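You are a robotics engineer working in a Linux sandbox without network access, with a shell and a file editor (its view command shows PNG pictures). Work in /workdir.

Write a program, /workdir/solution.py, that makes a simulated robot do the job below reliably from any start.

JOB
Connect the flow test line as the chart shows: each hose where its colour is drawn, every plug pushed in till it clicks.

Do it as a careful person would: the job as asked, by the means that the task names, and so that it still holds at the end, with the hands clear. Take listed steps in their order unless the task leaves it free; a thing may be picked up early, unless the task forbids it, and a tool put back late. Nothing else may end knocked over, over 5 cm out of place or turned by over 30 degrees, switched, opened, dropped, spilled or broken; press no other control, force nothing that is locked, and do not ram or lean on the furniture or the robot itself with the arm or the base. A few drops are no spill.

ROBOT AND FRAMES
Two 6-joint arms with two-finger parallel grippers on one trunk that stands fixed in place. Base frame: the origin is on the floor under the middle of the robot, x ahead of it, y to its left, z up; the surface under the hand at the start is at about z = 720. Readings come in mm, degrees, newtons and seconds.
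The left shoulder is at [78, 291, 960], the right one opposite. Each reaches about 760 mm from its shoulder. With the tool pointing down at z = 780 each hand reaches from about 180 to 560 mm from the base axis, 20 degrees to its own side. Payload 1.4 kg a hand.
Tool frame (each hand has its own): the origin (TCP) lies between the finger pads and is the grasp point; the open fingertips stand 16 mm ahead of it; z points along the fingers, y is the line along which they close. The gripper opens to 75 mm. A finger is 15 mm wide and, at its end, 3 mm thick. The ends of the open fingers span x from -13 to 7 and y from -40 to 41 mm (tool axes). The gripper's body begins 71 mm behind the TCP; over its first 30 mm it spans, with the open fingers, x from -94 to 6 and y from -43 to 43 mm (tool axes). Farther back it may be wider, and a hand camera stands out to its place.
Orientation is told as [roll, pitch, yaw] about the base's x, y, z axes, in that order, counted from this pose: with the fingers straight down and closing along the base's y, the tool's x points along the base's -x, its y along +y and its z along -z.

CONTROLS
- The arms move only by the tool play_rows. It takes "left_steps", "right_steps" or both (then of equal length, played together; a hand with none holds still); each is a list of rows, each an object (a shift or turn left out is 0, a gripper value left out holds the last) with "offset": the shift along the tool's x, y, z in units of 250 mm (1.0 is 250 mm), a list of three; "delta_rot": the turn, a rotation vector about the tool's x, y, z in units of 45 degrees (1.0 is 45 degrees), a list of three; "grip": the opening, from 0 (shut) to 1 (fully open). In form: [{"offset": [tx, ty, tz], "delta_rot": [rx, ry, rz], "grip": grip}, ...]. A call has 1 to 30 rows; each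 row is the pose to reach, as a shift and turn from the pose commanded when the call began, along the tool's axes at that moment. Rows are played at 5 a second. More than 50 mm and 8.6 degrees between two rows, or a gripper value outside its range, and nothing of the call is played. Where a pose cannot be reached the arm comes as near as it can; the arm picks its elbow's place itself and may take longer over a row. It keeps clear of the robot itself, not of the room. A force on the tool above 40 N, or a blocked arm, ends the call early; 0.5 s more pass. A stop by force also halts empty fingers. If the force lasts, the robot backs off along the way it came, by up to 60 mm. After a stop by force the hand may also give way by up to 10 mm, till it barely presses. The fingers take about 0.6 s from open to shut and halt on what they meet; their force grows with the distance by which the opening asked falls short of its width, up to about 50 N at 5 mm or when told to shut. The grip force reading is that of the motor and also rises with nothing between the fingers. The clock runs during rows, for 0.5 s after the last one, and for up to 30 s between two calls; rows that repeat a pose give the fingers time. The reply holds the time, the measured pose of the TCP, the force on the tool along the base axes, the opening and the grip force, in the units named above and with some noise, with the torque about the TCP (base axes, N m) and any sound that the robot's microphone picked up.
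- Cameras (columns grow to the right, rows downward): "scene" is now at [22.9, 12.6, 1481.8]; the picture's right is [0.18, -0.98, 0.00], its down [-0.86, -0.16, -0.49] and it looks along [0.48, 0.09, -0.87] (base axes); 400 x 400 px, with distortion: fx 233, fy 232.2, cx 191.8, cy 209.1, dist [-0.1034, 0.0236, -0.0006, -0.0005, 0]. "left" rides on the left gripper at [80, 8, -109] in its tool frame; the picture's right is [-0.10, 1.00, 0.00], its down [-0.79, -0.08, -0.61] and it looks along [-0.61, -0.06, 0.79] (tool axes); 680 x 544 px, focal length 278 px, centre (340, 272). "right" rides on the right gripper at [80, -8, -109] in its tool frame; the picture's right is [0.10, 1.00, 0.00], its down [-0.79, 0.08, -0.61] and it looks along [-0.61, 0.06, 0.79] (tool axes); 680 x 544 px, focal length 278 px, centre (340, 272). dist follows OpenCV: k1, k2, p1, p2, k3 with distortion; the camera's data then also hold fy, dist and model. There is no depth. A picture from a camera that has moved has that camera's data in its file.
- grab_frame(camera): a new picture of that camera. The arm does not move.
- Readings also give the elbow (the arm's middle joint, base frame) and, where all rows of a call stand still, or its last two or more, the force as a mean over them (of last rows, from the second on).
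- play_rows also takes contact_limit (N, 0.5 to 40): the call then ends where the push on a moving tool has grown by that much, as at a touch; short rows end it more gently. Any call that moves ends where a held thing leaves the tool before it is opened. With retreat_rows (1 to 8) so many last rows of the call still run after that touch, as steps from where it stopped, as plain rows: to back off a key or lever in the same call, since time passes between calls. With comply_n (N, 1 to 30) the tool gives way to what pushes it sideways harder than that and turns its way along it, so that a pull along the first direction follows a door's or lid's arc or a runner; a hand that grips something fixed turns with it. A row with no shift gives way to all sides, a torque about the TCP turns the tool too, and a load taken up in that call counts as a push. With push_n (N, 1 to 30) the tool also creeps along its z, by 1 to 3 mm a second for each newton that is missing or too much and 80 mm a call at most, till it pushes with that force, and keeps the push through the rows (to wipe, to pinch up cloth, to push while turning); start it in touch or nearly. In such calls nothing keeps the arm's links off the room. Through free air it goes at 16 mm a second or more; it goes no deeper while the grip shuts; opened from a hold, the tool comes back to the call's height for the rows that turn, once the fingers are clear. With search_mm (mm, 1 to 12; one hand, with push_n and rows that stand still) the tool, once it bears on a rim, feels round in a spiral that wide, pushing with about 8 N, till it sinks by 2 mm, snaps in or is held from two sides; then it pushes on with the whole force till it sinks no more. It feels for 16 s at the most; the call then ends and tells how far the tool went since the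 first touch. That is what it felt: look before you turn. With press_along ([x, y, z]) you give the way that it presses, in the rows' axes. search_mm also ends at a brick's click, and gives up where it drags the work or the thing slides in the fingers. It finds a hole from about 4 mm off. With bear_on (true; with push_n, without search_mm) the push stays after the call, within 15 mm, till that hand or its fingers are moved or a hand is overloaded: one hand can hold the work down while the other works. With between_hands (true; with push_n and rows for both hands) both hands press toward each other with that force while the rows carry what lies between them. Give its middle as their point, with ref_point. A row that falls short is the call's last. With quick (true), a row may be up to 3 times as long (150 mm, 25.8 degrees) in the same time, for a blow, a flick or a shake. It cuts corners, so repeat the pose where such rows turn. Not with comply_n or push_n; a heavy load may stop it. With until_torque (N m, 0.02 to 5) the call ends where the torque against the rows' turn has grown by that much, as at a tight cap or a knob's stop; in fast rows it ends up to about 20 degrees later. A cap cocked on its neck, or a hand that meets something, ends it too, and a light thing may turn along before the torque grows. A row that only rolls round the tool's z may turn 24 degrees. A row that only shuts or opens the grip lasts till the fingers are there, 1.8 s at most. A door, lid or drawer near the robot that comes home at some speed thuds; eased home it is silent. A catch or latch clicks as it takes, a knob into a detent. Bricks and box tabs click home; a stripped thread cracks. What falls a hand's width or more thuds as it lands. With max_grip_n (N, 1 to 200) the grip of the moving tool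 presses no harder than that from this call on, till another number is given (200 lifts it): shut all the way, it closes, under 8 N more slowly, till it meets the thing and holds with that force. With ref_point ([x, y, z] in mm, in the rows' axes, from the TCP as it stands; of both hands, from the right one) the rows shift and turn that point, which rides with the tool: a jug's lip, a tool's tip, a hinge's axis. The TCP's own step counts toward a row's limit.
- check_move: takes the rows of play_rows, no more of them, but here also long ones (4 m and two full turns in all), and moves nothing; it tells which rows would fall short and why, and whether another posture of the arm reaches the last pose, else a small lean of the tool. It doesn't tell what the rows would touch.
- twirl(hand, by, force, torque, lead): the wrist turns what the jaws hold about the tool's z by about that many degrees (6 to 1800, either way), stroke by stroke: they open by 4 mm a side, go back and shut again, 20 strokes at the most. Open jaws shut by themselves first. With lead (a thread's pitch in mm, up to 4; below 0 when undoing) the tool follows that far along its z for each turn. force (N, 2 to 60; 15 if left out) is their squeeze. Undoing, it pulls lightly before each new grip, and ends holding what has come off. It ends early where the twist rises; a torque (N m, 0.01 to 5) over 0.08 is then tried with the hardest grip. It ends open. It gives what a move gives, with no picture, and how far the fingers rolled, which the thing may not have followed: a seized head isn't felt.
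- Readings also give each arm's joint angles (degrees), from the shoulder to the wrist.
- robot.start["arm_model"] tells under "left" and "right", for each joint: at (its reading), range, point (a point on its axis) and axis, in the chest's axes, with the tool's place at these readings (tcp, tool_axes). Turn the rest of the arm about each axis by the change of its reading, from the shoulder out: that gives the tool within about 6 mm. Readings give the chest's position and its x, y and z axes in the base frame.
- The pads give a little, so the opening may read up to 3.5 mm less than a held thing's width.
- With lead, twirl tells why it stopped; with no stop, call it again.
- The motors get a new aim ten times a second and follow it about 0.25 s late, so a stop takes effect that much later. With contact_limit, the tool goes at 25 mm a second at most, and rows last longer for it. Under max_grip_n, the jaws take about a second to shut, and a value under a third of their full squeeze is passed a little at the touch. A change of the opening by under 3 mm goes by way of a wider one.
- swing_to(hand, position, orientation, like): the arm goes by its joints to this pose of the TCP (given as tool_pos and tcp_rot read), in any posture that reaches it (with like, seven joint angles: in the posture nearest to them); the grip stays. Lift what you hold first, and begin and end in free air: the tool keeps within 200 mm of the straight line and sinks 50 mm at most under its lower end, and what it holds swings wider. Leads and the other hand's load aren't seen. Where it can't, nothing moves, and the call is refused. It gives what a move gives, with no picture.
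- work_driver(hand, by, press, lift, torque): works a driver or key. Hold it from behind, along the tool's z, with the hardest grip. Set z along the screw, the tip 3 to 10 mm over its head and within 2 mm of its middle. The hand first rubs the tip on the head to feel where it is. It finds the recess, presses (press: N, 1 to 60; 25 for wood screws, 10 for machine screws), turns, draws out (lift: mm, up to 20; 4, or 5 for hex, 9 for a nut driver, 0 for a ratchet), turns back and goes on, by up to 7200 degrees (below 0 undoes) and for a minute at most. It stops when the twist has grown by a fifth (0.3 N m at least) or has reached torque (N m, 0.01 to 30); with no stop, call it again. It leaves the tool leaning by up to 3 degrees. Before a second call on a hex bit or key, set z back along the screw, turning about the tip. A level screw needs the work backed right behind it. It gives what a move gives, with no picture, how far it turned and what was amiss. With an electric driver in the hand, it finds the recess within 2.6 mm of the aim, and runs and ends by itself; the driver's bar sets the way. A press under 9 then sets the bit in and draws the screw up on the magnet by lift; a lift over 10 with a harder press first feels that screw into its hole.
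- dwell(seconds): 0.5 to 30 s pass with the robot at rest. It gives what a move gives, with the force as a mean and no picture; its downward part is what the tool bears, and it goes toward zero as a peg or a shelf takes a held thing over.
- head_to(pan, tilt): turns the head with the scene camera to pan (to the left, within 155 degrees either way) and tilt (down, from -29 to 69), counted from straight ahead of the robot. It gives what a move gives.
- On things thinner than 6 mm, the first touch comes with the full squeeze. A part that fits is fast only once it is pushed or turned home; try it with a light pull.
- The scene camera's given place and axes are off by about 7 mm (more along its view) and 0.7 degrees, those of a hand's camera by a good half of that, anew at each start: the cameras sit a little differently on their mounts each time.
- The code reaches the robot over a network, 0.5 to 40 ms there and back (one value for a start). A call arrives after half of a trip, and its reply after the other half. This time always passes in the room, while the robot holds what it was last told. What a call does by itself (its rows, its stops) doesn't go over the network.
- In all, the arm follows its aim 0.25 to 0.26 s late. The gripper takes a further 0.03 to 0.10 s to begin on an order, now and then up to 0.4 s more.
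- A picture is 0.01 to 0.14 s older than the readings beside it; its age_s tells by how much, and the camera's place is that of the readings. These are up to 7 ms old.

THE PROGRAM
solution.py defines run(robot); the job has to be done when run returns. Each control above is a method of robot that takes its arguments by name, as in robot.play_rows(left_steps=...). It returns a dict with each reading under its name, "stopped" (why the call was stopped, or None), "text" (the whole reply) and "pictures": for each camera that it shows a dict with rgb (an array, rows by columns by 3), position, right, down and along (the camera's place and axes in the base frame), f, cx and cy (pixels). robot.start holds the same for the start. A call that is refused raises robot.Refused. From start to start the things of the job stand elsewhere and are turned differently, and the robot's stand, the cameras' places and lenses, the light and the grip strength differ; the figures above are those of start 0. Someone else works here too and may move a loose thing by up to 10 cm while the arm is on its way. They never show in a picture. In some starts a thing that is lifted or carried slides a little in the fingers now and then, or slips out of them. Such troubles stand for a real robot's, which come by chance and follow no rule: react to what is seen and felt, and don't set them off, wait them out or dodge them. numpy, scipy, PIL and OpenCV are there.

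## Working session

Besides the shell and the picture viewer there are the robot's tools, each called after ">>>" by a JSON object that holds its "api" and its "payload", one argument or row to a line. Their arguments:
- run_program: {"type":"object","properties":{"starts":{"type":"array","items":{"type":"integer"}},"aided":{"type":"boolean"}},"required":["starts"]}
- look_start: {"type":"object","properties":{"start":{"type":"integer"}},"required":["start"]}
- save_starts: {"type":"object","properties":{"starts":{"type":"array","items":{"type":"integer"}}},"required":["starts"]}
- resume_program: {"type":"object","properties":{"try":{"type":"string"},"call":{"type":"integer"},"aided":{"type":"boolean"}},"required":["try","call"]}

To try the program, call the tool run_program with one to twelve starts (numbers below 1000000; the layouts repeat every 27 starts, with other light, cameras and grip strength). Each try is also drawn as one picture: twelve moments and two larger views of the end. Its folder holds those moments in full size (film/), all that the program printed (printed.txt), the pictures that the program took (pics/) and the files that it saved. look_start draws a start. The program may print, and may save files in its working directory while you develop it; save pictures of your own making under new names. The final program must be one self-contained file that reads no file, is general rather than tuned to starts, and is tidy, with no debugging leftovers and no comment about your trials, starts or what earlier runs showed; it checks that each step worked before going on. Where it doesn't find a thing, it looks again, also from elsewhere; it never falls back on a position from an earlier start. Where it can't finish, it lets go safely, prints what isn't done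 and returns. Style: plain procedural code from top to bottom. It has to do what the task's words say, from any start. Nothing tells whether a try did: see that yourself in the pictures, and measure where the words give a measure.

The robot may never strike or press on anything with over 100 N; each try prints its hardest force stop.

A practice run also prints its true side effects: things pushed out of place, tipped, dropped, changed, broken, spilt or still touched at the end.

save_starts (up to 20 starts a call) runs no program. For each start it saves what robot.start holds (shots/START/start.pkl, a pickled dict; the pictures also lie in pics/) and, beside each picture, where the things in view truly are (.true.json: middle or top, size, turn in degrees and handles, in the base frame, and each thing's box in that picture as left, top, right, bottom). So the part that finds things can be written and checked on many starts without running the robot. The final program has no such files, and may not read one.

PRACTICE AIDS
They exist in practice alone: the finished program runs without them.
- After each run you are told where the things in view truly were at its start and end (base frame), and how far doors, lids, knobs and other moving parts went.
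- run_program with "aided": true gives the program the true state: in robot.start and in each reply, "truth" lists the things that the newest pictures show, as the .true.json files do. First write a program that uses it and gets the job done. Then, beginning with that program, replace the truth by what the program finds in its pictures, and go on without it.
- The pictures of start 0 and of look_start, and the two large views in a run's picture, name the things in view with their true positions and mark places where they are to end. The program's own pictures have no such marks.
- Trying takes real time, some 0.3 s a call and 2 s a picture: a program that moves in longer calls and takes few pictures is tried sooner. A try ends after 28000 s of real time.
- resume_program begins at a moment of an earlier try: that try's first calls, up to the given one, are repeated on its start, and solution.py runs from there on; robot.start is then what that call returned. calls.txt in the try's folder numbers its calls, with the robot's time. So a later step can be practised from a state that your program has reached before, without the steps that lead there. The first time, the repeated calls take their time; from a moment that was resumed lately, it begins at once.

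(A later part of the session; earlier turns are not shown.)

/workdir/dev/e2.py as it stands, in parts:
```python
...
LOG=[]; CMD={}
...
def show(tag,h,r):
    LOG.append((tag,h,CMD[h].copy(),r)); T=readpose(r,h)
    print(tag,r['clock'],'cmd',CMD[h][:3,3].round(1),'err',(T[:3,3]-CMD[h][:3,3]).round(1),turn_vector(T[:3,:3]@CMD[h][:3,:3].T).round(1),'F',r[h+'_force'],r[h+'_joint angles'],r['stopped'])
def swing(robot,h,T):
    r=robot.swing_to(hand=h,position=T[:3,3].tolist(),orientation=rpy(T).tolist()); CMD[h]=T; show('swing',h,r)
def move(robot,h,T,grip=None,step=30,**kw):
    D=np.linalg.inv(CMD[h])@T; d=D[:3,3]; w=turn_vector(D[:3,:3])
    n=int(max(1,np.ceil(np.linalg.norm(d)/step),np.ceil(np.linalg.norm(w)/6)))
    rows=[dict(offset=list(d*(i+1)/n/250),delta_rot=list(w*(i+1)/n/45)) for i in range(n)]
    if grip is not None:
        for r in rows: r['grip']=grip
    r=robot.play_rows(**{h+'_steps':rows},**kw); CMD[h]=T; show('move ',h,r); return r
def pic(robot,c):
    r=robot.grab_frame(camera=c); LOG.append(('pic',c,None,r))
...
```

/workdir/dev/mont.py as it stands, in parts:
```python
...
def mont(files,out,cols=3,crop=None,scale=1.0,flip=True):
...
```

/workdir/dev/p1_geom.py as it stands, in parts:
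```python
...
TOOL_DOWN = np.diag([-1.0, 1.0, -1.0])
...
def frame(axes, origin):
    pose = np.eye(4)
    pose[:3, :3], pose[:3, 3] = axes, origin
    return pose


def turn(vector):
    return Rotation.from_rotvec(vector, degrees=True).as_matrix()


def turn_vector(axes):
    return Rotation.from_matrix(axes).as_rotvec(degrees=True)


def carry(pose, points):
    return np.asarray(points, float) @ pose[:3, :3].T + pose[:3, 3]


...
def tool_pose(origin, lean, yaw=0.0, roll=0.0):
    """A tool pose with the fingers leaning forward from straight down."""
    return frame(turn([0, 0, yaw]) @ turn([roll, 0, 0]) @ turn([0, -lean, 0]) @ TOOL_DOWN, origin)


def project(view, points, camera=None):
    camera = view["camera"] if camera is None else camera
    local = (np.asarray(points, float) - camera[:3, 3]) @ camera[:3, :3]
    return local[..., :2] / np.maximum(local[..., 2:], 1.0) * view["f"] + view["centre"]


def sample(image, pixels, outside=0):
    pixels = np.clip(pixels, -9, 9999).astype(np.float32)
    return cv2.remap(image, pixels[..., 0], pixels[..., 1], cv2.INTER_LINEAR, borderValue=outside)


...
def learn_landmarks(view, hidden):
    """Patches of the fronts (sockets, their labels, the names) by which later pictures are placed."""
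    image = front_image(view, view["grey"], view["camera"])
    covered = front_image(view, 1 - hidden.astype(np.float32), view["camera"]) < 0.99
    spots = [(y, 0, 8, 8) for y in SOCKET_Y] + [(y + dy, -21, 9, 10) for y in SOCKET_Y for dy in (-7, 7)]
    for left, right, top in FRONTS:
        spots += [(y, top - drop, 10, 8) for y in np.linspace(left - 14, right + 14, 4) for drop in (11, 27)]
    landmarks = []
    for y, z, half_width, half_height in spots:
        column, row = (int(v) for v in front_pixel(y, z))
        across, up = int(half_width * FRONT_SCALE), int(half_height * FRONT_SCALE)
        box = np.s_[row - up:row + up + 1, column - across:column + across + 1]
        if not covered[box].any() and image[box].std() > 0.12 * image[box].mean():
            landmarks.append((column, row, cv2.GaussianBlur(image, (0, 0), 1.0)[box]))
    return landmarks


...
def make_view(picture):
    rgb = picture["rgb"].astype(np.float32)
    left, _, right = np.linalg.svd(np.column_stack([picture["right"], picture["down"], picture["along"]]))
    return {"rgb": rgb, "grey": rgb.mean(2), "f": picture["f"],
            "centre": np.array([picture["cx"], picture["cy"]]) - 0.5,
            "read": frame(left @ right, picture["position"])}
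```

```bash
cd /workdir; d=$(ls -d runs/* | tail -1); cat $d/printed.txt; ls $d/pics
```

```text
swing 1.3 cmd [ 330. -250.  950.] err [ 0.5  1.9 -0.4] [0.1 0.6 0.1] F [4.7, 1.5, 2.3] [12.1, -11.5, 0.0, 122.5, 45.1, 94.8, 11.0] None
swing 2.2 cmd [400. 100. 900.] err [ 2.4 -0.3  5.9] [-0.6 -0.5  0.1] F [1.0, 0.2, 2.2] [32.6, 17.2, 0.0, 102.4, 38.3, 102.9, 30.2] None
dwell 3.3 cmd [400. 100. 900.] err [ 2.3 -0.4  5.9] [-0.6 -0.5  0.1] F [0.1, 0.7, 1.2] [32.6, 17.2, 0.0, 102.4, 38.3, 102.9, 30.2] None
dwell 4.8 cmd [400. 100. 900.] err [ 2.2 -0.4  5.7] [-0.6 -0.4  0. ] F [0.3, -0.8, 1.8] [32.6, 17.2, 0.0, 102.4, 38.2, 102.9, 30.2] None
dwell 7.3 cmd [400. 100. 900.] err [ 2.1 -0.4  5.5] [-0.6 -0.4  0. ] F [0.1, 0.9, 2.4] [32.6, 17.2, 0.0, 102.4, 38.2, 102.9, 30.2] None
dwell 11.8 cmd [400. 100. 900.] err [ 1.9 -0.3  5.4] [-0.6 -0.4  0. ] F [-0.7, 0.2, 1.2] [32.6, 17.2, 0.0, 102.5, 38.2, 102.9, 30.2] None
move  13.3 cmd [470. 100. 790.] err [-3.3 -0.7  2.3] [0.3 0.2 0.3] F [-5.9, 2.4, 1.4] [28.2, 39.1, 0.0, 97.0, 21.9, 101.8, 26.1] None
dwell 14.4 cmd [470. 100. 790.] err [-3.2 -0.6  2.4] [0.3 0.2 0.3] F [-3.3, 1.8, 1.0] [28.1, 39.1, 0.0, 97.0, 21.9, 101.8, 26.1] None
dwell 15.9 cmd [470. 100. 790.] err [-3.1 -0.6  2.4] [0.3 0.1 0.3] F [-3.8, 0.7, 1.1] [28.1, 39.1, 0.0, 96.9, 21.9, 101.8, 26.1] None
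dwell 18.4 cmd [470. 100. 790.] err [-2.9 -0.6  2.5] [0.3 0.1 0.3] F [-4.2, 2.3, 1.5] [28.1, 39.1, 0.0, 96.9, 21.9, 101.8, 26.1] None
dwell 22.9 cmd [470. 100. 790.] err [-2.6 -0.8  2.7] [0.2 0.1 0.3] F [-3.9, 1.0, 0.6] [28.1, 39.1, 0.0, 96.8, 21.9, 101.8, 26.1] None
dwell 31.4 cmd [470. 100. 790.] err [-1.8 -0.8  2.5] [0.2 0.  0.4] F [-3.3, 0.3, 1.4] [28.1, 39.2, 0.0, 96.8, 21.9, 101.8, 26.1] None
move  32.6 cmd [480. 100. 790.] err [-0.5 -0.9  3.8] [-0.1 -0.6  0.3] F [-4.8, 2.2, 1.0] [27.4, 40.5, 0.0, 94.3, 22.2, 101.5, 25.3] None
dwell 34.1 cmd [480. 100. 790.] err [-0.3 -0.9  3.8] [-0.1 -0.6  0.3] F [-3.7, 1.6, 0.9] [27.4, 40.5, 0.0, 94.3, 22.2, 101.5, 25.3] None
dwell 37.6 cmd [480. 100. 790.] err [-0.1 -0.8  3.9] [-0.2 -0.6  0.3] F [-3.7, 2.0, 0.8] [27.4, 40.5, 0.0, 94.2, 22.2, 101.5, 25.3] None
move  38.8 cmd [470. 100. 790.] err [ 0.1  2.6 -4. ] [0.5 0.6 0.2] F [6.8, -4.7, -2.4] [27.5, 40.3, 0.0, 96.3, 21.7, 101.5, 25.4] None
dwell 40.3 cmd [470. 100. 790.] err [-0.9  2.4 -4.4] [0.5 0.7 0.1] F [3.7, -1.9, -1.9] [27.6, 40.4, 0.0, 96.3, 21.7, 101.5, 25.4] None
dwell 43.8 cmd [470. 100. 790.] err [-1.1  2.4 -4.4] [0.5 0.7 0.1] F [3.6, -2.0, -2.1] [27.6, 40.3, 0.0, 96.4, 21.7, 101.5, 25.4] None
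move  44.7 cmd [470. 110. 790.] err [-2.2 -1.1 -5.6] [0.5 0.8 0.1] F [4.8, -3.3, -1.5] [26.9, 39.8, 0.0, 97.7, 20.9, 101.2, 24.8] None
dwell 46.3 cmd [470. 110. 790.] err [-1.8  0.  -5.9] [0.5 0.8 0.2] F [4.3, -3.2, -1.0] [26.8, 39.8, 0.0, 97.8, 20.9, 101.2, 24.8] None
dwell 49.8 cmd [470. 110. 790.] err [-1.8  0.2 -5.9] [0.5 0.8 0.2] F [4.1, -2.0, -1.5] [26.8, 39.7, 0.0, 97.8, 20.9, 101.2, 24.8] None
move  50.7 cmd [470. 100. 790.] err [-2.1  4.5 -4.2] [ 0.3  0.6 -0.1] F [-1.5, 1.8, -1.5] [27.4, 39.8, 0.0, 97.4, 21.0, 101.2, 25.1] None
dwell 52.3 cmd [470. 100. 790.] err [-1.8  4.3 -4. ] [ 0.3  0.5 -0.1] F [-2.9, 2.2, -0.6] [27.4, 39.8, 0.0, 97.3, 21.0, 101.2, 25.1] None
dwell 55.8 cmd [470. 100. 790.] err [-1.6  4.  -3.7] [ 0.3  0.5 -0.1] F [-1.8, 0.8, -1.1] [27.4, 39.8, 0.0, 97.3, 21.0, 101.2, 25.1] None
move  56.7 cmd [470. 100. 800.] err [ -4.4   5.4 -11.2] [ 0.6  1.3 -0. ] F [-0.5, 0.3, -5.0] [27.4, 39.5, 0.0, 96.8, 22.6, 101.2, 25.1] None
dwell 58.2 cmd [470. 100. 800.] err [ -4.4   5.1 -11.1] [ 0.6  1.3 -0.1] F [-0.8, 0.7, -3.0] [27.5, 39.5, 0.0, 96.8, 22.6, 101.2, 25.2] None
dwell 61.8 cmd [470. 100. 800.] err [ -4.1   4.6 -10.8] [ 0.6  1.2 -0.1] F [0.6, 0.2, -3.1] [27.5, 39.5, 0.0, 96.8, 22.6, 101.2, 25.2] None
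move  62.9 cmd [470. 100. 790.] err [-0.8  2.2 -0.1] [ 0.2  0.4 -0.1] F [0.4, 0.5, -0.2] [27.5, 39.5, 0.0, 96.7, 21.7, 101.2, 25.2] None
dwell 64.4 cmd [470. 100. 790.] err [-0.8  2.2  0. ] [ 0.2  0.4 -0.1] F [-0.3, 0.5, -0.4] [27.5, 39.5, 0.0, 96.7, 21.7, 101.2, 25.2] None
dwell 68.0 cmd [470. 100. 790.] err [-0.8  2.   0. ] [ 0.2  0.4 -0.1] F [-0.3, 1.1, -0.1] [27.6, 39.5, 0.0, 96.7, 21.7, 101.2, 25.2] None
move  68.7 cmd [471. 100. 790.] err [-1.8  1.9  0. ] [ 0.2  0.4 -0.1] F [-1.0, 0.7, -0.2] [27.6, 39.5, 0.0, 96.7, 21.7, 101.2, 25.2] None
move  69.4 cmd [472. 100. 790.] err [-2.7  2.   0. ] [ 0.2  0.4 -0.1] F [-2.9, 2.1, 0.1] [27.6, 39.5, 0.0, 96.7, 21.7, 101.2, 25.2] None
move  70.2 cmd [473. 100. 790.] err [-1.3  1.6  1.5] [ 0.   0.1 -0.1] F [-6.3, 3.9, 1.0] [27.5, 39.6, 0.0, 96.3, 21.7, 101.2, 25.2] None
move  70.9 cmd [474. 100. 790.] err [-2.1  1.1  1.9] [-0.  -0.  -0.1] F [-3.6, 1.9, 0.1] [27.5, 39.6, 0.0, 96.2, 21.7, 101.2, 25.2] None
dwell 72.4 cmd [474. 100. 790.] err [-2.   1.   2.1] [-0.  -0.  -0.1] F [-4.1, 1.2, 1.1] [27.5, 39.6, 0.0, 96.2, 21.7, 101.2, 25.2] None
move  73.2 cmd [474. 101. 790.] err [-1.7  0.5  2.1] [0. 0. 0.] F [-3.6, 2.3, 1.1] [27.4, 39.6, 0.0, 96.2, 21.7, 101.2, 25.2] None
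move  73.9 cmd [474. 102. 790.] err [-1.4  0.3  1.8] [ 0.  -0.   0.1] F [-3.0, 0.7, 0.2] [27.3, 39.6, 0.0, 96.2, 21.7, 101.2, 25.2] None
move  74.6 cmd [474. 103. 790.] err [-1.2 -0.3  1.9] [ 0.  -0.   0.1] F [-2.5, -0.1, 1.2] [27.3, 39.6, 0.0, 96.2, 21.7, 101.2, 25.2] None
move  75.3 cmd [474. 104. 790.] err [-1.1 -1.   1.9] [ 0.  -0.   0.1] F [0.1, 0.3, -0.1] [27.3, 39.6, 0.0, 96.2, 21.7, 101.2, 25.2] None
dwell 76.9 cmd [474. 104. 790.] err [-1.1 -1.   1.9] [ 0.  -0.   0.1] F [-0.8, -0.3, 1.2] [27.3, 39.6, 0.0, 96.2, 21.7, 101.2, 25.2] None
move  77.6 cmd [474. 103. 790.] err [-1.2 -0.1  1.8] [ 0.  -0.   0.1] F [-2.3, 1.4, -0.5] [27.3, 39.6, 0.0, 96.2, 21.7, 101.2, 25.2] None
move  78.3 cmd [474. 102. 790.] err [-1.4  0.4  1.8] [ 0.  -0.   0.1] F [-3.8, 1.9, 0.6] [27.4, 39.6, 0.0, 96.2, 21.7, 101.2, 25.2] None
move  79.1 cmd [474. 101. 790.] err [-1.6  0.4  2. ] [0. 0. 0.] F [-4.7, 1.5, 0.8] [27.5, 39.6, 0.0, 96.2, 21.7, 101.2, 25.2] None
move  79.8 cmd [474. 100. 790.] err [-1.6  1.3  2. ] [0. 0. 0.] F [-3.1, 2.1, 0.5] [27.5, 39.6, 0.0, 96.2, 21.7, 101.2, 25.2] None
dwell 81.3 cmd [474. 100. 790.] err [-1.5  1.3  2.1] [0. 0. 0.] F [-4.4, 2.7, 0.5] [27.5, 39.6, 0.0, 96.2, 21.7, 101.2, 25.2] None
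move  82.1 cmd [474. 100. 791.] err [-1.2  0.9  1.5] [-0.1 -0.1 -0. ] F [-2.1, 1.4, -0.2] [27.5, 39.6, 0.0, 96.1, 21.7, 101.2, 25.2] None
move  82.8 cmd [474. 100. 792.] err [-1.2  1.2  0.5] [0. 0. 0.] F [-2.5, 2.1, -0.1] [27.5, 39.6, 0.0, 96.1, 21.8, 101.2, 25.2] None
move  83.5 cmd [474. 100. 793.] err [-1.1  1.1 -0.5] [0. 0. 0.] F [-4.6, 1.1, 0.0] [27.5, 39.6, 0.0, 96.1, 21.8, 101.2, 25.2] None
move  84.2 cmd [474. 100. 794.] err [-1.6  1.1 -1.6] [ 0.   0.1 -0.1] F [-6.4, 3.6, 0.6] [27.5, 39.6, 0.0, 96.0, 21.9, 101.2, 25.2] None
dwell 85.8 cmd [474. 100. 794.] err [-1.4  1.1 -1.6] [-0.  -0.  -0.1] F [-1.3, 2.1, -0.3] [27.5, 39.6, 0.0, 96.0, 21.9, 101.2, 25.2] None
move  86.5 cmd [474. 100. 793.] err [-1.3  1.2 -0.6] [0. 0. 0.] F [-3.6, 1.2, 0.4] [27.5, 39.6, 0.0, 96.0, 21.9, 101.2, 25.2] None
move  87.2 cmd [474. 100. 792.] err [-1.2  1.4  0.2] [0.  0.1 0. ] F [-2.2, 1.8, 0.4] [27.4, 39.6, 0.0, 96.0, 21.9, 101.2, 25.2] None
move  88.0 cmd [474. 100. 791.] err [-1.3  1.   1.4] [-0.  -0.  -0.1] F [-3.2, 1.3, 0.8] [27.5, 39.6, 0.0, 96.0, 21.9, 101.2, 25.2] None
move  88.7 cmd [474. 100. 790.] err [-1.4  0.8  2.2] [-0.  -0.  -0.1] F [-5.9, 4.2, 0.5] [27.5, 39.7, 0.0, 96.0, 21.9, 101.2, 25.2] None
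dwell 90.2 cmd [474. 100. 790.] err [-1.2  1.   2.4] [-0.  -0.  -0.1] F [-3.0, 2.5, 0.3] [27.5, 39.6, 0.0, 96.0, 21.9, 101.2, 25.2] None
move  91.8 cmd [420.  60. 800.] err [1.3 0.9 4. ] [-0.  -0.7 -0.1] F [-8.7, 6.5, 0.4] [30.7, 52.0, 0.0, 69.6, 57.8, 90.4, 30.6] None
move  95.1 cmd [ 420. -120.  900.] err [ 0.5 -2.7  1.7] [-0.2 -0.5 -0.8] F [-8.2, -0.2, -1.2] [13.3, 15.1, 0.0, 113.5, 25.2, 45.9, -55.4] None
move  96.6 cmd [420.   0. 860.] err [-4.  -4.2  1.3] [0.2 0.4 0.1] F [-5.0, -3.6, 0.9] [29.4, 27.8, 0.0, 107.1, 11.3, 50.4, -43.0] None
dwell 98.2 cmd [420.  60. 800.] err [1.6 0.6 4.2] [-0.  -0.7 -0.1] F [-4.0, 3.2, 0.6] [30.7, 52.0, 0.0, 69.5, 57.8, 90.4, 30.6] None
move  99.3 cmd [420.  60. 800.] err [-0.1  7.3  3.5] [1.  0.2 0.1] F [-2.3, 2.5, 0.6] [30.2, 52.4, 0.0, 69.2, 59.1, 90.7, 30.3] None
dwell 100.8 cmd [420.  60. 800.] err [0.  7.3 3.5] [1.  0.2 0.1] F [-0.6, 2.4, 0.5] [30.2, 52.4, 0.0, 69.2, 59.1, 90.7, 30.3] None
000_left.json
000_left.png
000_right.json
000_right.png
000_scene.json
000_scene.png
021_left.json
021_left.png
026_left.json
026_left.png
031_left.json
031_left.png
036_left.json
036_left.png
041_left.json
041_left.png
046_left.json
046_left.png
052_left.json
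052_left.png
059_left.json
059_left.png
066_left.json
066_left.png
073_left.json
073_left.png
080_left.json
080_left.png
086_right.json
086_right.png
090_right.json
090_right.png
```

```bash
cd /workdir; cat > dev/t2.py <<'EOF'
import pickle,time,sys
exec(open('/workdir/dev/p1_geom.py').read())
np.set_printoptions(precision=2,suppress=True,linewidth=170,floatmode='fixed',sign=' ')
L=pickle.load(open('/workdir/runs/005_start0/log.pkl','rb'))
st=L[0][3]
J=[0,1,3,4,5,6]
def fk(h,q):
    m=st['arm_model'][h]; T=frame(np.array(st['chest axes']).T,st['chest position'])
    for j,a in zip(J,q):
        ax=np.array(m['axis'][j]); R=turn(ax/np.linalg.norm(ax)*(a-m['at'][j])); p=np.array(m['point'][j]); T=T@frame(R,p-R@p)
    return T@frame(np.array(m['tool_axes']).T,m['tcp'])
def ik(h,T,q):
    def e(q):
        A=fk(h,q); return np.concatenate([A[:3,3]-T[:3,3],turn_vector(A[:3,:3]@T[:3,:3].T)])
    return least_squares(e,q).x
def readpose(r,h): return frame(Rotation.from_euler('xyz',r[h+'_tcp_rot'],degrees=True).as_matrix()@TOOL_DOWN,r[h+'_tool_pos'])
prev=None
for tag,h,C,r in L[1:45]:
    if C is None or h!='left': continue
    q=np.array(r[h+'_joint angles'])[J]; T=readpose(r,h); qm=ik(h,T,q); qc=ik(h,C,q)
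    if prev is not None and (tag!='dwell' or np.abs(qm-prev).max()>0.12): print(tag,'fkerr',fk(h,q)[:3,3]-T[:3,3],'moved',qm-prev,'cmd-meas',qc-qm)
    prev=qm
from dev.mont import *
mont(['runs/005_start0/pics/086_right.png','runs/005_start0/pics/090_right.png'],'pics/m.png',2,scale=1.4)
EOF
PYTHONPATH=. python3 dev/t2.py
```

```text
Traceback (most recent call last):
  File "/workdir/dev/t2.py", line 2, in <module>
    exec(open('/workdir/dev/p1_geom.py').read())
    ~~~~^^^^^^^^^^^^^^^^^^^^^^^^^^^^^^^^^^^^^^^^
  File "<string>", line 7, in <module>
ModuleNotFoundError: No module named 'cv2'
```

View /workdir/pics/m.png

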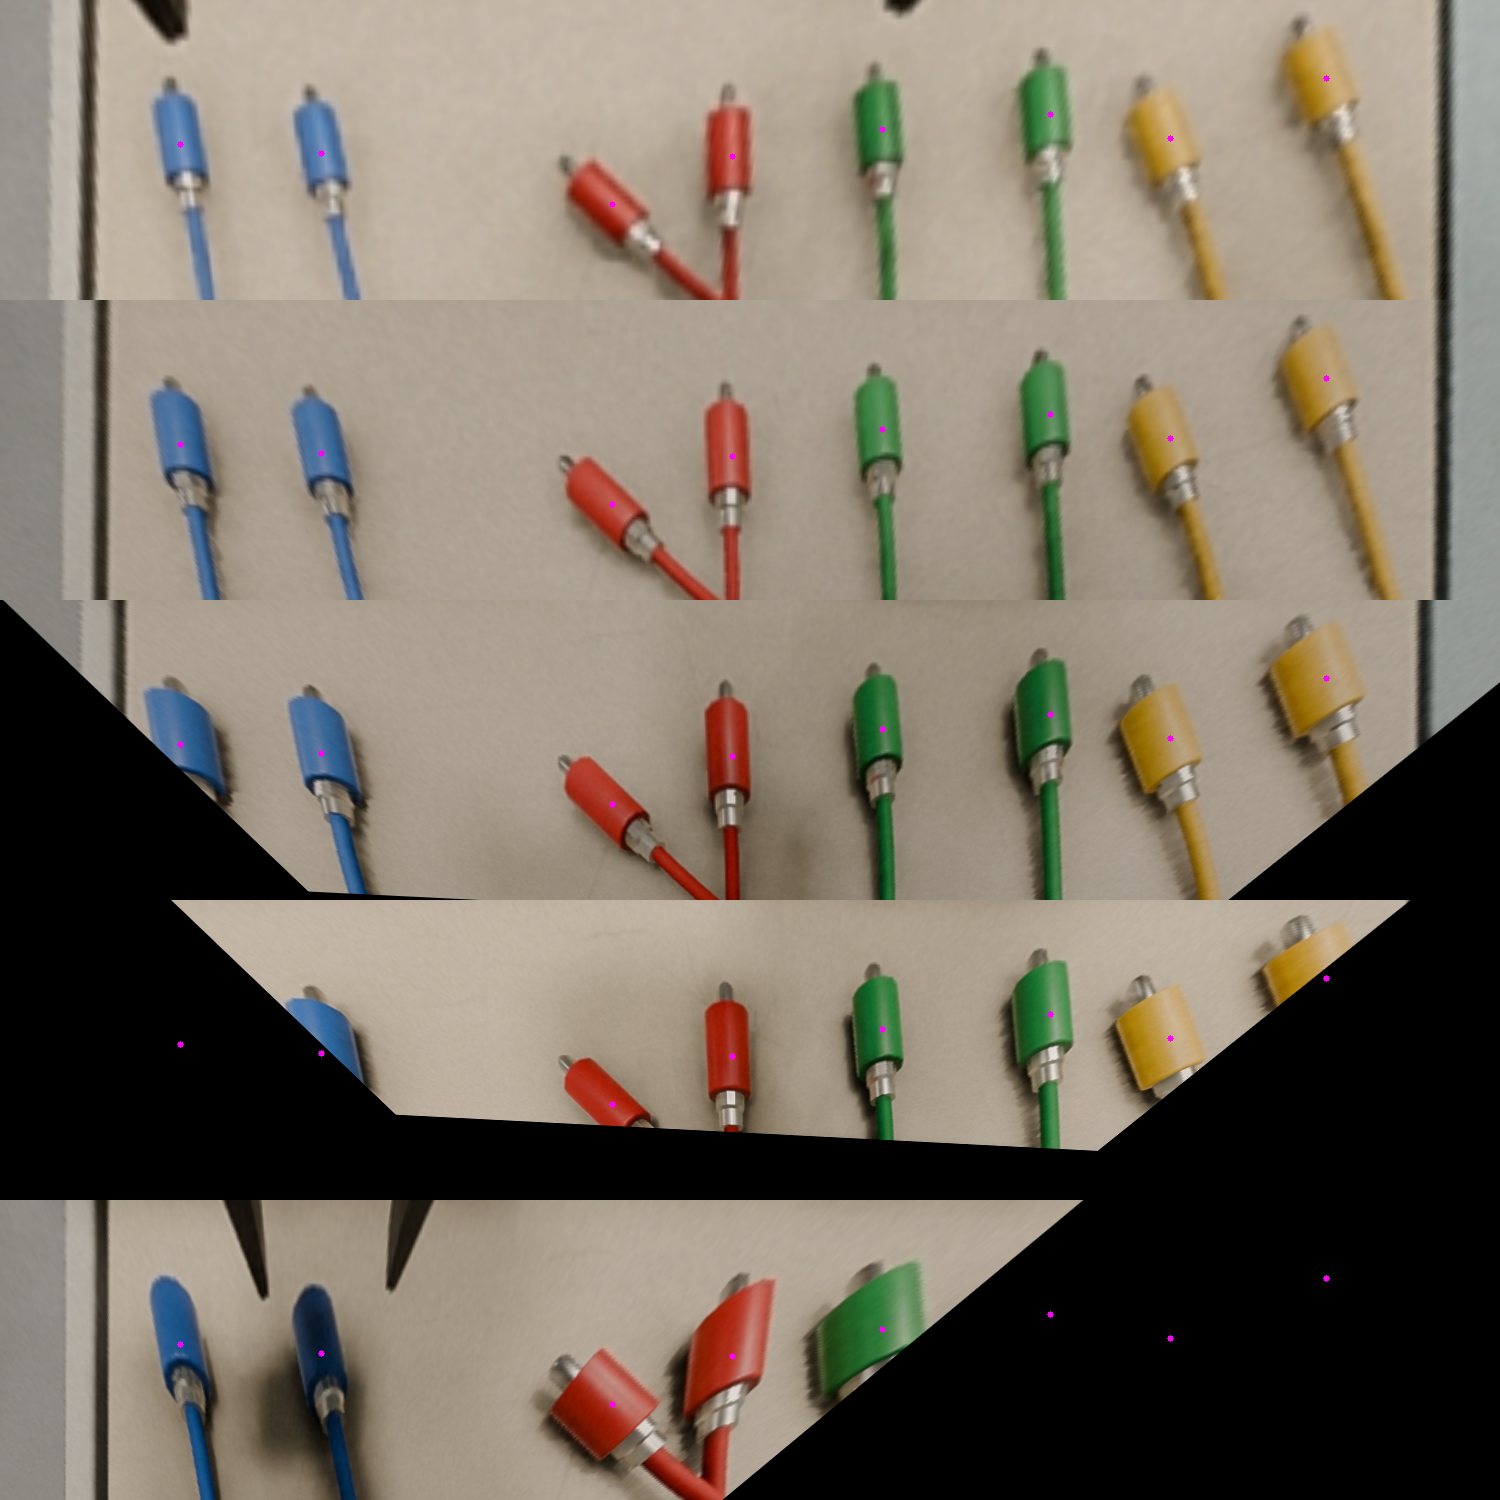

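```bash
cd /workdir; sed -i 's/from dev.mont/from mont/' dev/t2.py; python3 dev/t2.py
```

```text
move  fkerr [-0.03 -0.11 -0.40] moved [ -4.45  21.91  -5.56 -16.24  -1.11  -4.10] cmd-meas [-0.37  0.51 -0.20 -0.73 -0.40 -0.60]
dwell fkerr [ 0.69  0.19 -0.03] moved [ 0.01 -0.04  0.10 -0.15  0.05 -0.01] cmd-meas [-0.36  0.55 -0.28 -0.60 -0.44 -0.58]
move  fkerr [ 0.30  0.04 -0.26] moved [-0.68  1.26 -2.40  0.33 -0.27 -0.78] cmd-meas [-0.23  0.79 -0.57  0.28 -0.37 -0.38]
move  fkerr [ 0.23  0.48  0.17] moved [ 0.22 -0.07  1.89 -0.42  0.10  0.02] cmd-meas [ 0.22 -0.79  0.52 -0.49 -0.16  0.15]
dwell fkerr [ 0.61  0.10 -0.19] moved [ 0.06 -0.05  0.17 -0.04 -0.06 -0.02] cmd-meas [ 0.16 -0.74  0.35 -0.45 -0.11  0.17]
move  fkerr [ 0.31  0.12 -0.21] moved [-0.72 -0.54  1.28 -0.77 -0.27 -0.57] cmd-meas [-0.33 -1.05  0.60 -0.59 -0.30 -0.40]
dwell fkerr [-0.35  0.03 -0.37] moved [-0.15  0.01  0.06 -0.08 -0.02 -0.05] cmd-meas [-0.18 -1.06  0.54 -0.51 -0.28 -0.35]
move  fkerr [-0.09  0.02 -0.33] moved [ 0.62  0.01 -0.43  0.18 -0.03  0.34] cmd-meas [ 0.42 -0.19 -0.65  0.26  0.22  0.46]
dwell fkerr [-0.00  0.22 -0.38] moved [ 0.02  0.02 -0.12  0.10  0.01  0.02] cmd-meas [ 0.38 -0.19 -0.52  0.23  0.16  0.43]
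move  fkerr [ 0.59 -0.04  0.25] moved [-0.01 -0.29 -0.37  1.56 -0.02  0.07] cmd-meas [ 0.38 -1.05 -0.78  0.45  0.18  0.36]
move  fkerr [ 0.56  0.34  0.42] moved [ 0.06  0.05 -0.07 -0.89 -0.01  0.07] cmd-meas [ 0.23  0.04  0.01 -0.43  0.15  0.31]
move  fkerr [ 0.21 -0.07  0.32] moved [ 0.01  0.01 -0.02  0.01  0.00  0.01] cmd-meas [ 0.13  0.18 -0.22 -0.36  0.12  0.22]
move  fkerr [ 0.11 -0.17  0.32] moved [-0.02  0.01 -0.01  0.00 -0.01 -0.02] cmd-meas [ 0.09  0.34 -0.50 -0.24  0.10  0.18]
move  fkerr [ 0.10 -0.12 -0.07] moved [-0.11  0.02 -0.35 -0.04 -0.06 -0.08] cmd-meas [ 0.13  0.48 -0.44 -0.09  0.13  0.20]
move  fkerr [ 0.48  0.08 -0.00] moved [ 0.06 -0.03 -0.04 -0.02  0.07  0.04] cmd-meas [ 0.01  0.67 -0.69  0.04  0.04  0.10]
move  fkerr [ 0.42  0.40 -0.20] moved [-0.07  0.01 -0.02  0.02  0.01  0.03] cmd-meas [-0.05  0.57 -0.45 -0.12 -0.02 -0.04]
move  fkerr [ 0.47  0.32  0.10] moved [-0.11  0.02  0.04 -0.07 -0.00 -0.01] cmd-meas [-0.06  0.46 -0.33 -0.15 -0.06 -0.15]
```

View /workdir/pics/m.png

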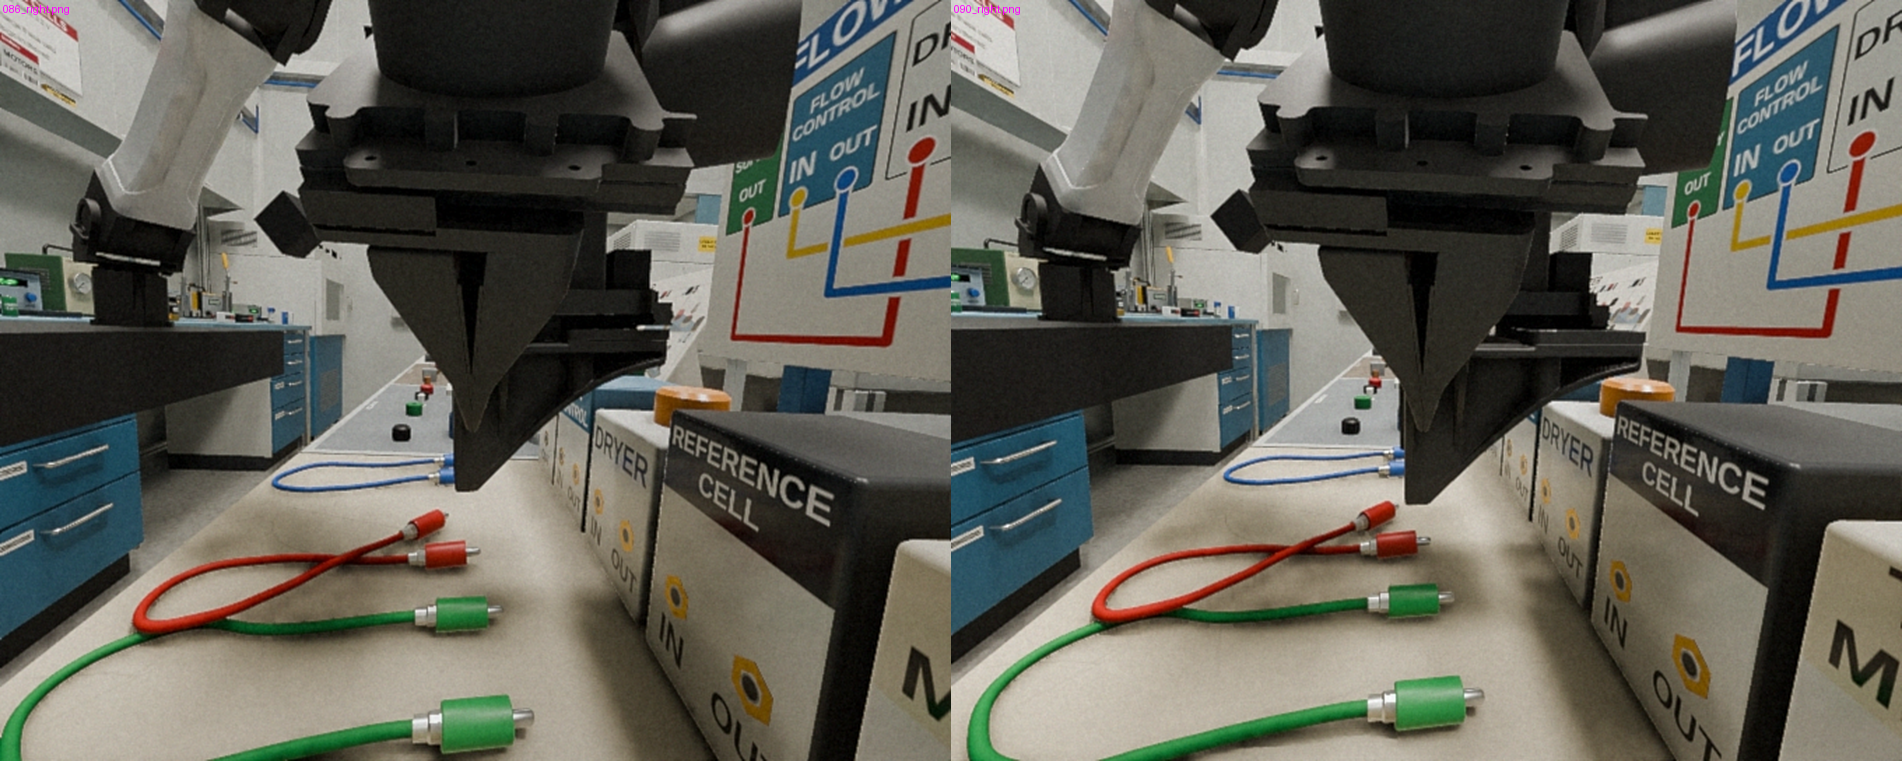

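```bash
cd /workdir; cat > dev/t3.py <<'EOF'
s=open('/workdir/dev/t2.py').read(); exec(s[:s.index('prev=None')])
def jac(h,q):
    T=fk(h,q); C=[]
    for k in range(6):
        A=fk(h,q+np.eye(6)[k]*0.01); C.append(np.concatenate([(A[:3,3]-T[:3,3])/1000,np.radians(turn_vector(A[:3,:3]@T[:3,:3].T))])/np.radians(0.01))
    return np.array(C).T
E=[];TQ=[]
for tag,h,C,r in L[1:]:
    if C is None: continue
    q=np.array(r[h+'_joint angles'])[J]; T=readpose(r,h); qm=ik(h,T,q); qc=ik(h,C,q)
    E.append(np.radians(qc-qm)); TQ.append(-jac(h,qm).T@np.concatenate([r[h+'_force'],r[h+'_wrist_torque']]))
E=np.array(E);TQ=np.array(TQ)
for k in range(6): print(k,np.polyfit(E[:,k],TQ[:,k],1),np.corrcoef(E[:,k],TQ[:,k])[0,1])
import matplotlib; matplotlib.use('Agg'); import matplotlib.pyplot as plt
f,ax=plt.subplots(2,3,figsize=(12,7))
for k in range(6): ax.flat[k].plot(np.degrees(E[:,k]),TQ[:,k],'.-',lw=.3)
plt.savefig('pics/z.png')
EOF
python3 dev/t3.py; cat > dev/t4.py <<'EOF'
s=open('/workdir/dev/t2.py').read(); exec(s[:s.index('prev=None')])
P=[i for i,l in enumerate(L) if l[0]=='pic' and l[1]=='right']
out=[]
for i,yy in zip(P,(-8,-38)):
    v=make_view(L[i][3]['pictures']['right']); T=readpose(L[i-1][3],'left')
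    x,z=np.meshgrid(110-np.arange(230*4)/4,-140+np.arange(180*4)/4)
    im=sample(v['rgb'],project(v,carry(T,np.stack([x,0*x+yy,z],-1)),v['read']))
    im=(255*(im/255)**0.6).astype(np.uint8)
    for a in range(-140,40,10): im[(a+140)*4,::8]=(255,0,255); cv2.putText(im,str(a),(0,(a+140)*4),0,.4,(255,0,255))
    for a in range(-110,110,10): im[::8,(110-a)*4]=(255,0,255); cv2.putText(im,str(a),((110-a)*4,710),0,.35,(255,0,255))
    out.append(im)
cv2.imwrite('pics/m.png',np.hstack(out)[...,::-1])
EOF
python3 dev/t4.py
```

```text
0 [24.54 -0.01] 0.2900263035011943
1 [ 4.13 -0.35] 0.07431543976795098
2 [128.57  -0.26] 0.8343124875478163
3 [-42.94  -0.64] -0.37006189731580513
4 [-0.96 -0.01] -0.0368403058303849
5 [ 7.34  0.04] 0.3527165645661383Traceback (most recent call last):
  File "/workdir/dev/t3.py", line 14, in <module>
    import matplotlib; matplotlib.use('Agg'); import matplotlib.pyplot as plt
    ^^^^^^^^^^^^^^^^^
ModuleNotFoundError: No module named 'matplotlib'
```

View /workdir/pics/m.png

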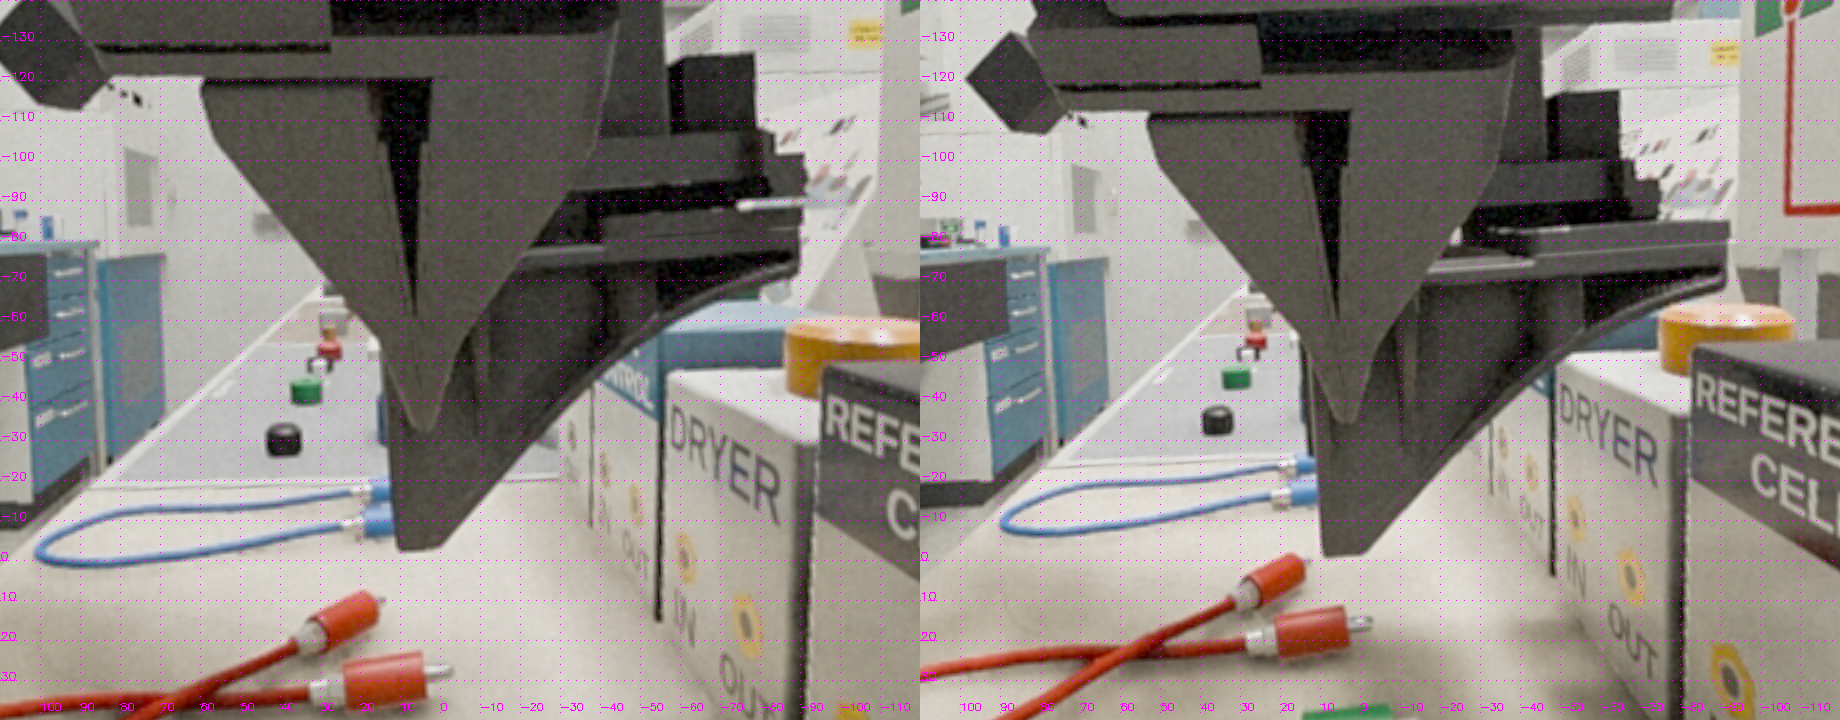

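```bash
cd /workdir; python3 - <<'EOF'
s=open('dev/e2.py').read(); s=s[:s.index('def run')]
t=open('dev/t2.py').read(); t=t[t.index('J=[0'):t.index('def readpose')]
s=s.replace("    print(tag,r['clock']","    if 0: print(tag,r['clock']")
s+=t+'''
def jmove(robot,h,Q,tag,**kw):
    rows=[]
    for q in Q:
        T=fk(h,q); D=np.linalg.inv(CMD[h])@T
        rows.append(dict(offset=list(D[:3,3]/250),delta_rot=list(turn_vector(D[:3,:3])/45)))
    r=robot.play_rows(**{h+'_steps':rows},**kw); CMD[h]=CMD[h]@frame(turn(turn_vector(D[:3,:3])),D[:3,3]); show(tag,h,r)
    return ik(h,readpose(r,h),q),r
def run(robot):
    global st
    st=robot.start
    np.set_printoptions(precision=2,suppress=True,linewidth=170,floatmode='fixed',sign=' ')
    LOG.append(('start',None,None,robot.start))
    swing(robot,'right',tool_pose([330,-350,950],25))
    h='left'
    g=[t for t in st['truth'] if t['name']=='guard sleeve'][0]['centre']; O=np.array([g[0]-31,g[1]-302.5,758])
    swing(robot,h,tool_pose(O+[-100,0,150],42))
    r=move(robot,h,tool_pose(O+[-40,0,18],42),0.0)
    q0=ik(h,CMD[h],np.array(r[h+'_joint angles'])[J])
    sg=np.array([1,1,1,1,1,1.])
    for a in list(np.arange(0.2,2.21,0.125))+list(np.arange(1.7,-1.0,-0.125)):
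        q,r=jmove(robot,h,[q0+a*sg],'ramp'); print('ramp %.2f'%a,q-q0,'lag',q0+a*sg-q)
    rng=np.random.default_rng(0)
    A=np.array([.35,.9,.65,.5,.35,.45])
    for name,prof in (('fast',[1.6,-1.5,1.4,-1.3,1.2,-1.1,1,-.9,.8,0]),('slow',np.repeat([1.5,-1.4,1.3,-1.2,1.1,-1,.9,0],2))):
      for k in range(5):
        qt=q0+rng.normal(0,.4,6)
        q,r=jmove(robot,h,[qt+A*a for a in prof],'dither'); print('dither',name,qt-q,readpose(r,h)[:3,3]-CMD[h][:3,3])
    for x in range(-16,36,4):
        r=move(robot,h,tool_pose(O+[x,0,18],42)); q=ik(h,readpose(r,h),q0); print('press',x,readpose(r,h)[:3,3]-O,ik(h,CMD[h],q0)-q,r[h+'_force'],r[h+'_wrist_torque'],r['stopped'])
        if x%12==8: pic(robot,h)
        if r['stopped'] or r[h+'_force'][0]<-25: break
    pic(robot,h)
    move(robot,h,tool_pose(O+[-40,0,18],42))
    pickle.dump(LOG,open('log.pkl','wb'))
'''
open('dev/e3.py','w').write(s)
EOF
cat dev/p1_geom.py dev/e3.py > solution.py
```

```text
(no output)
```

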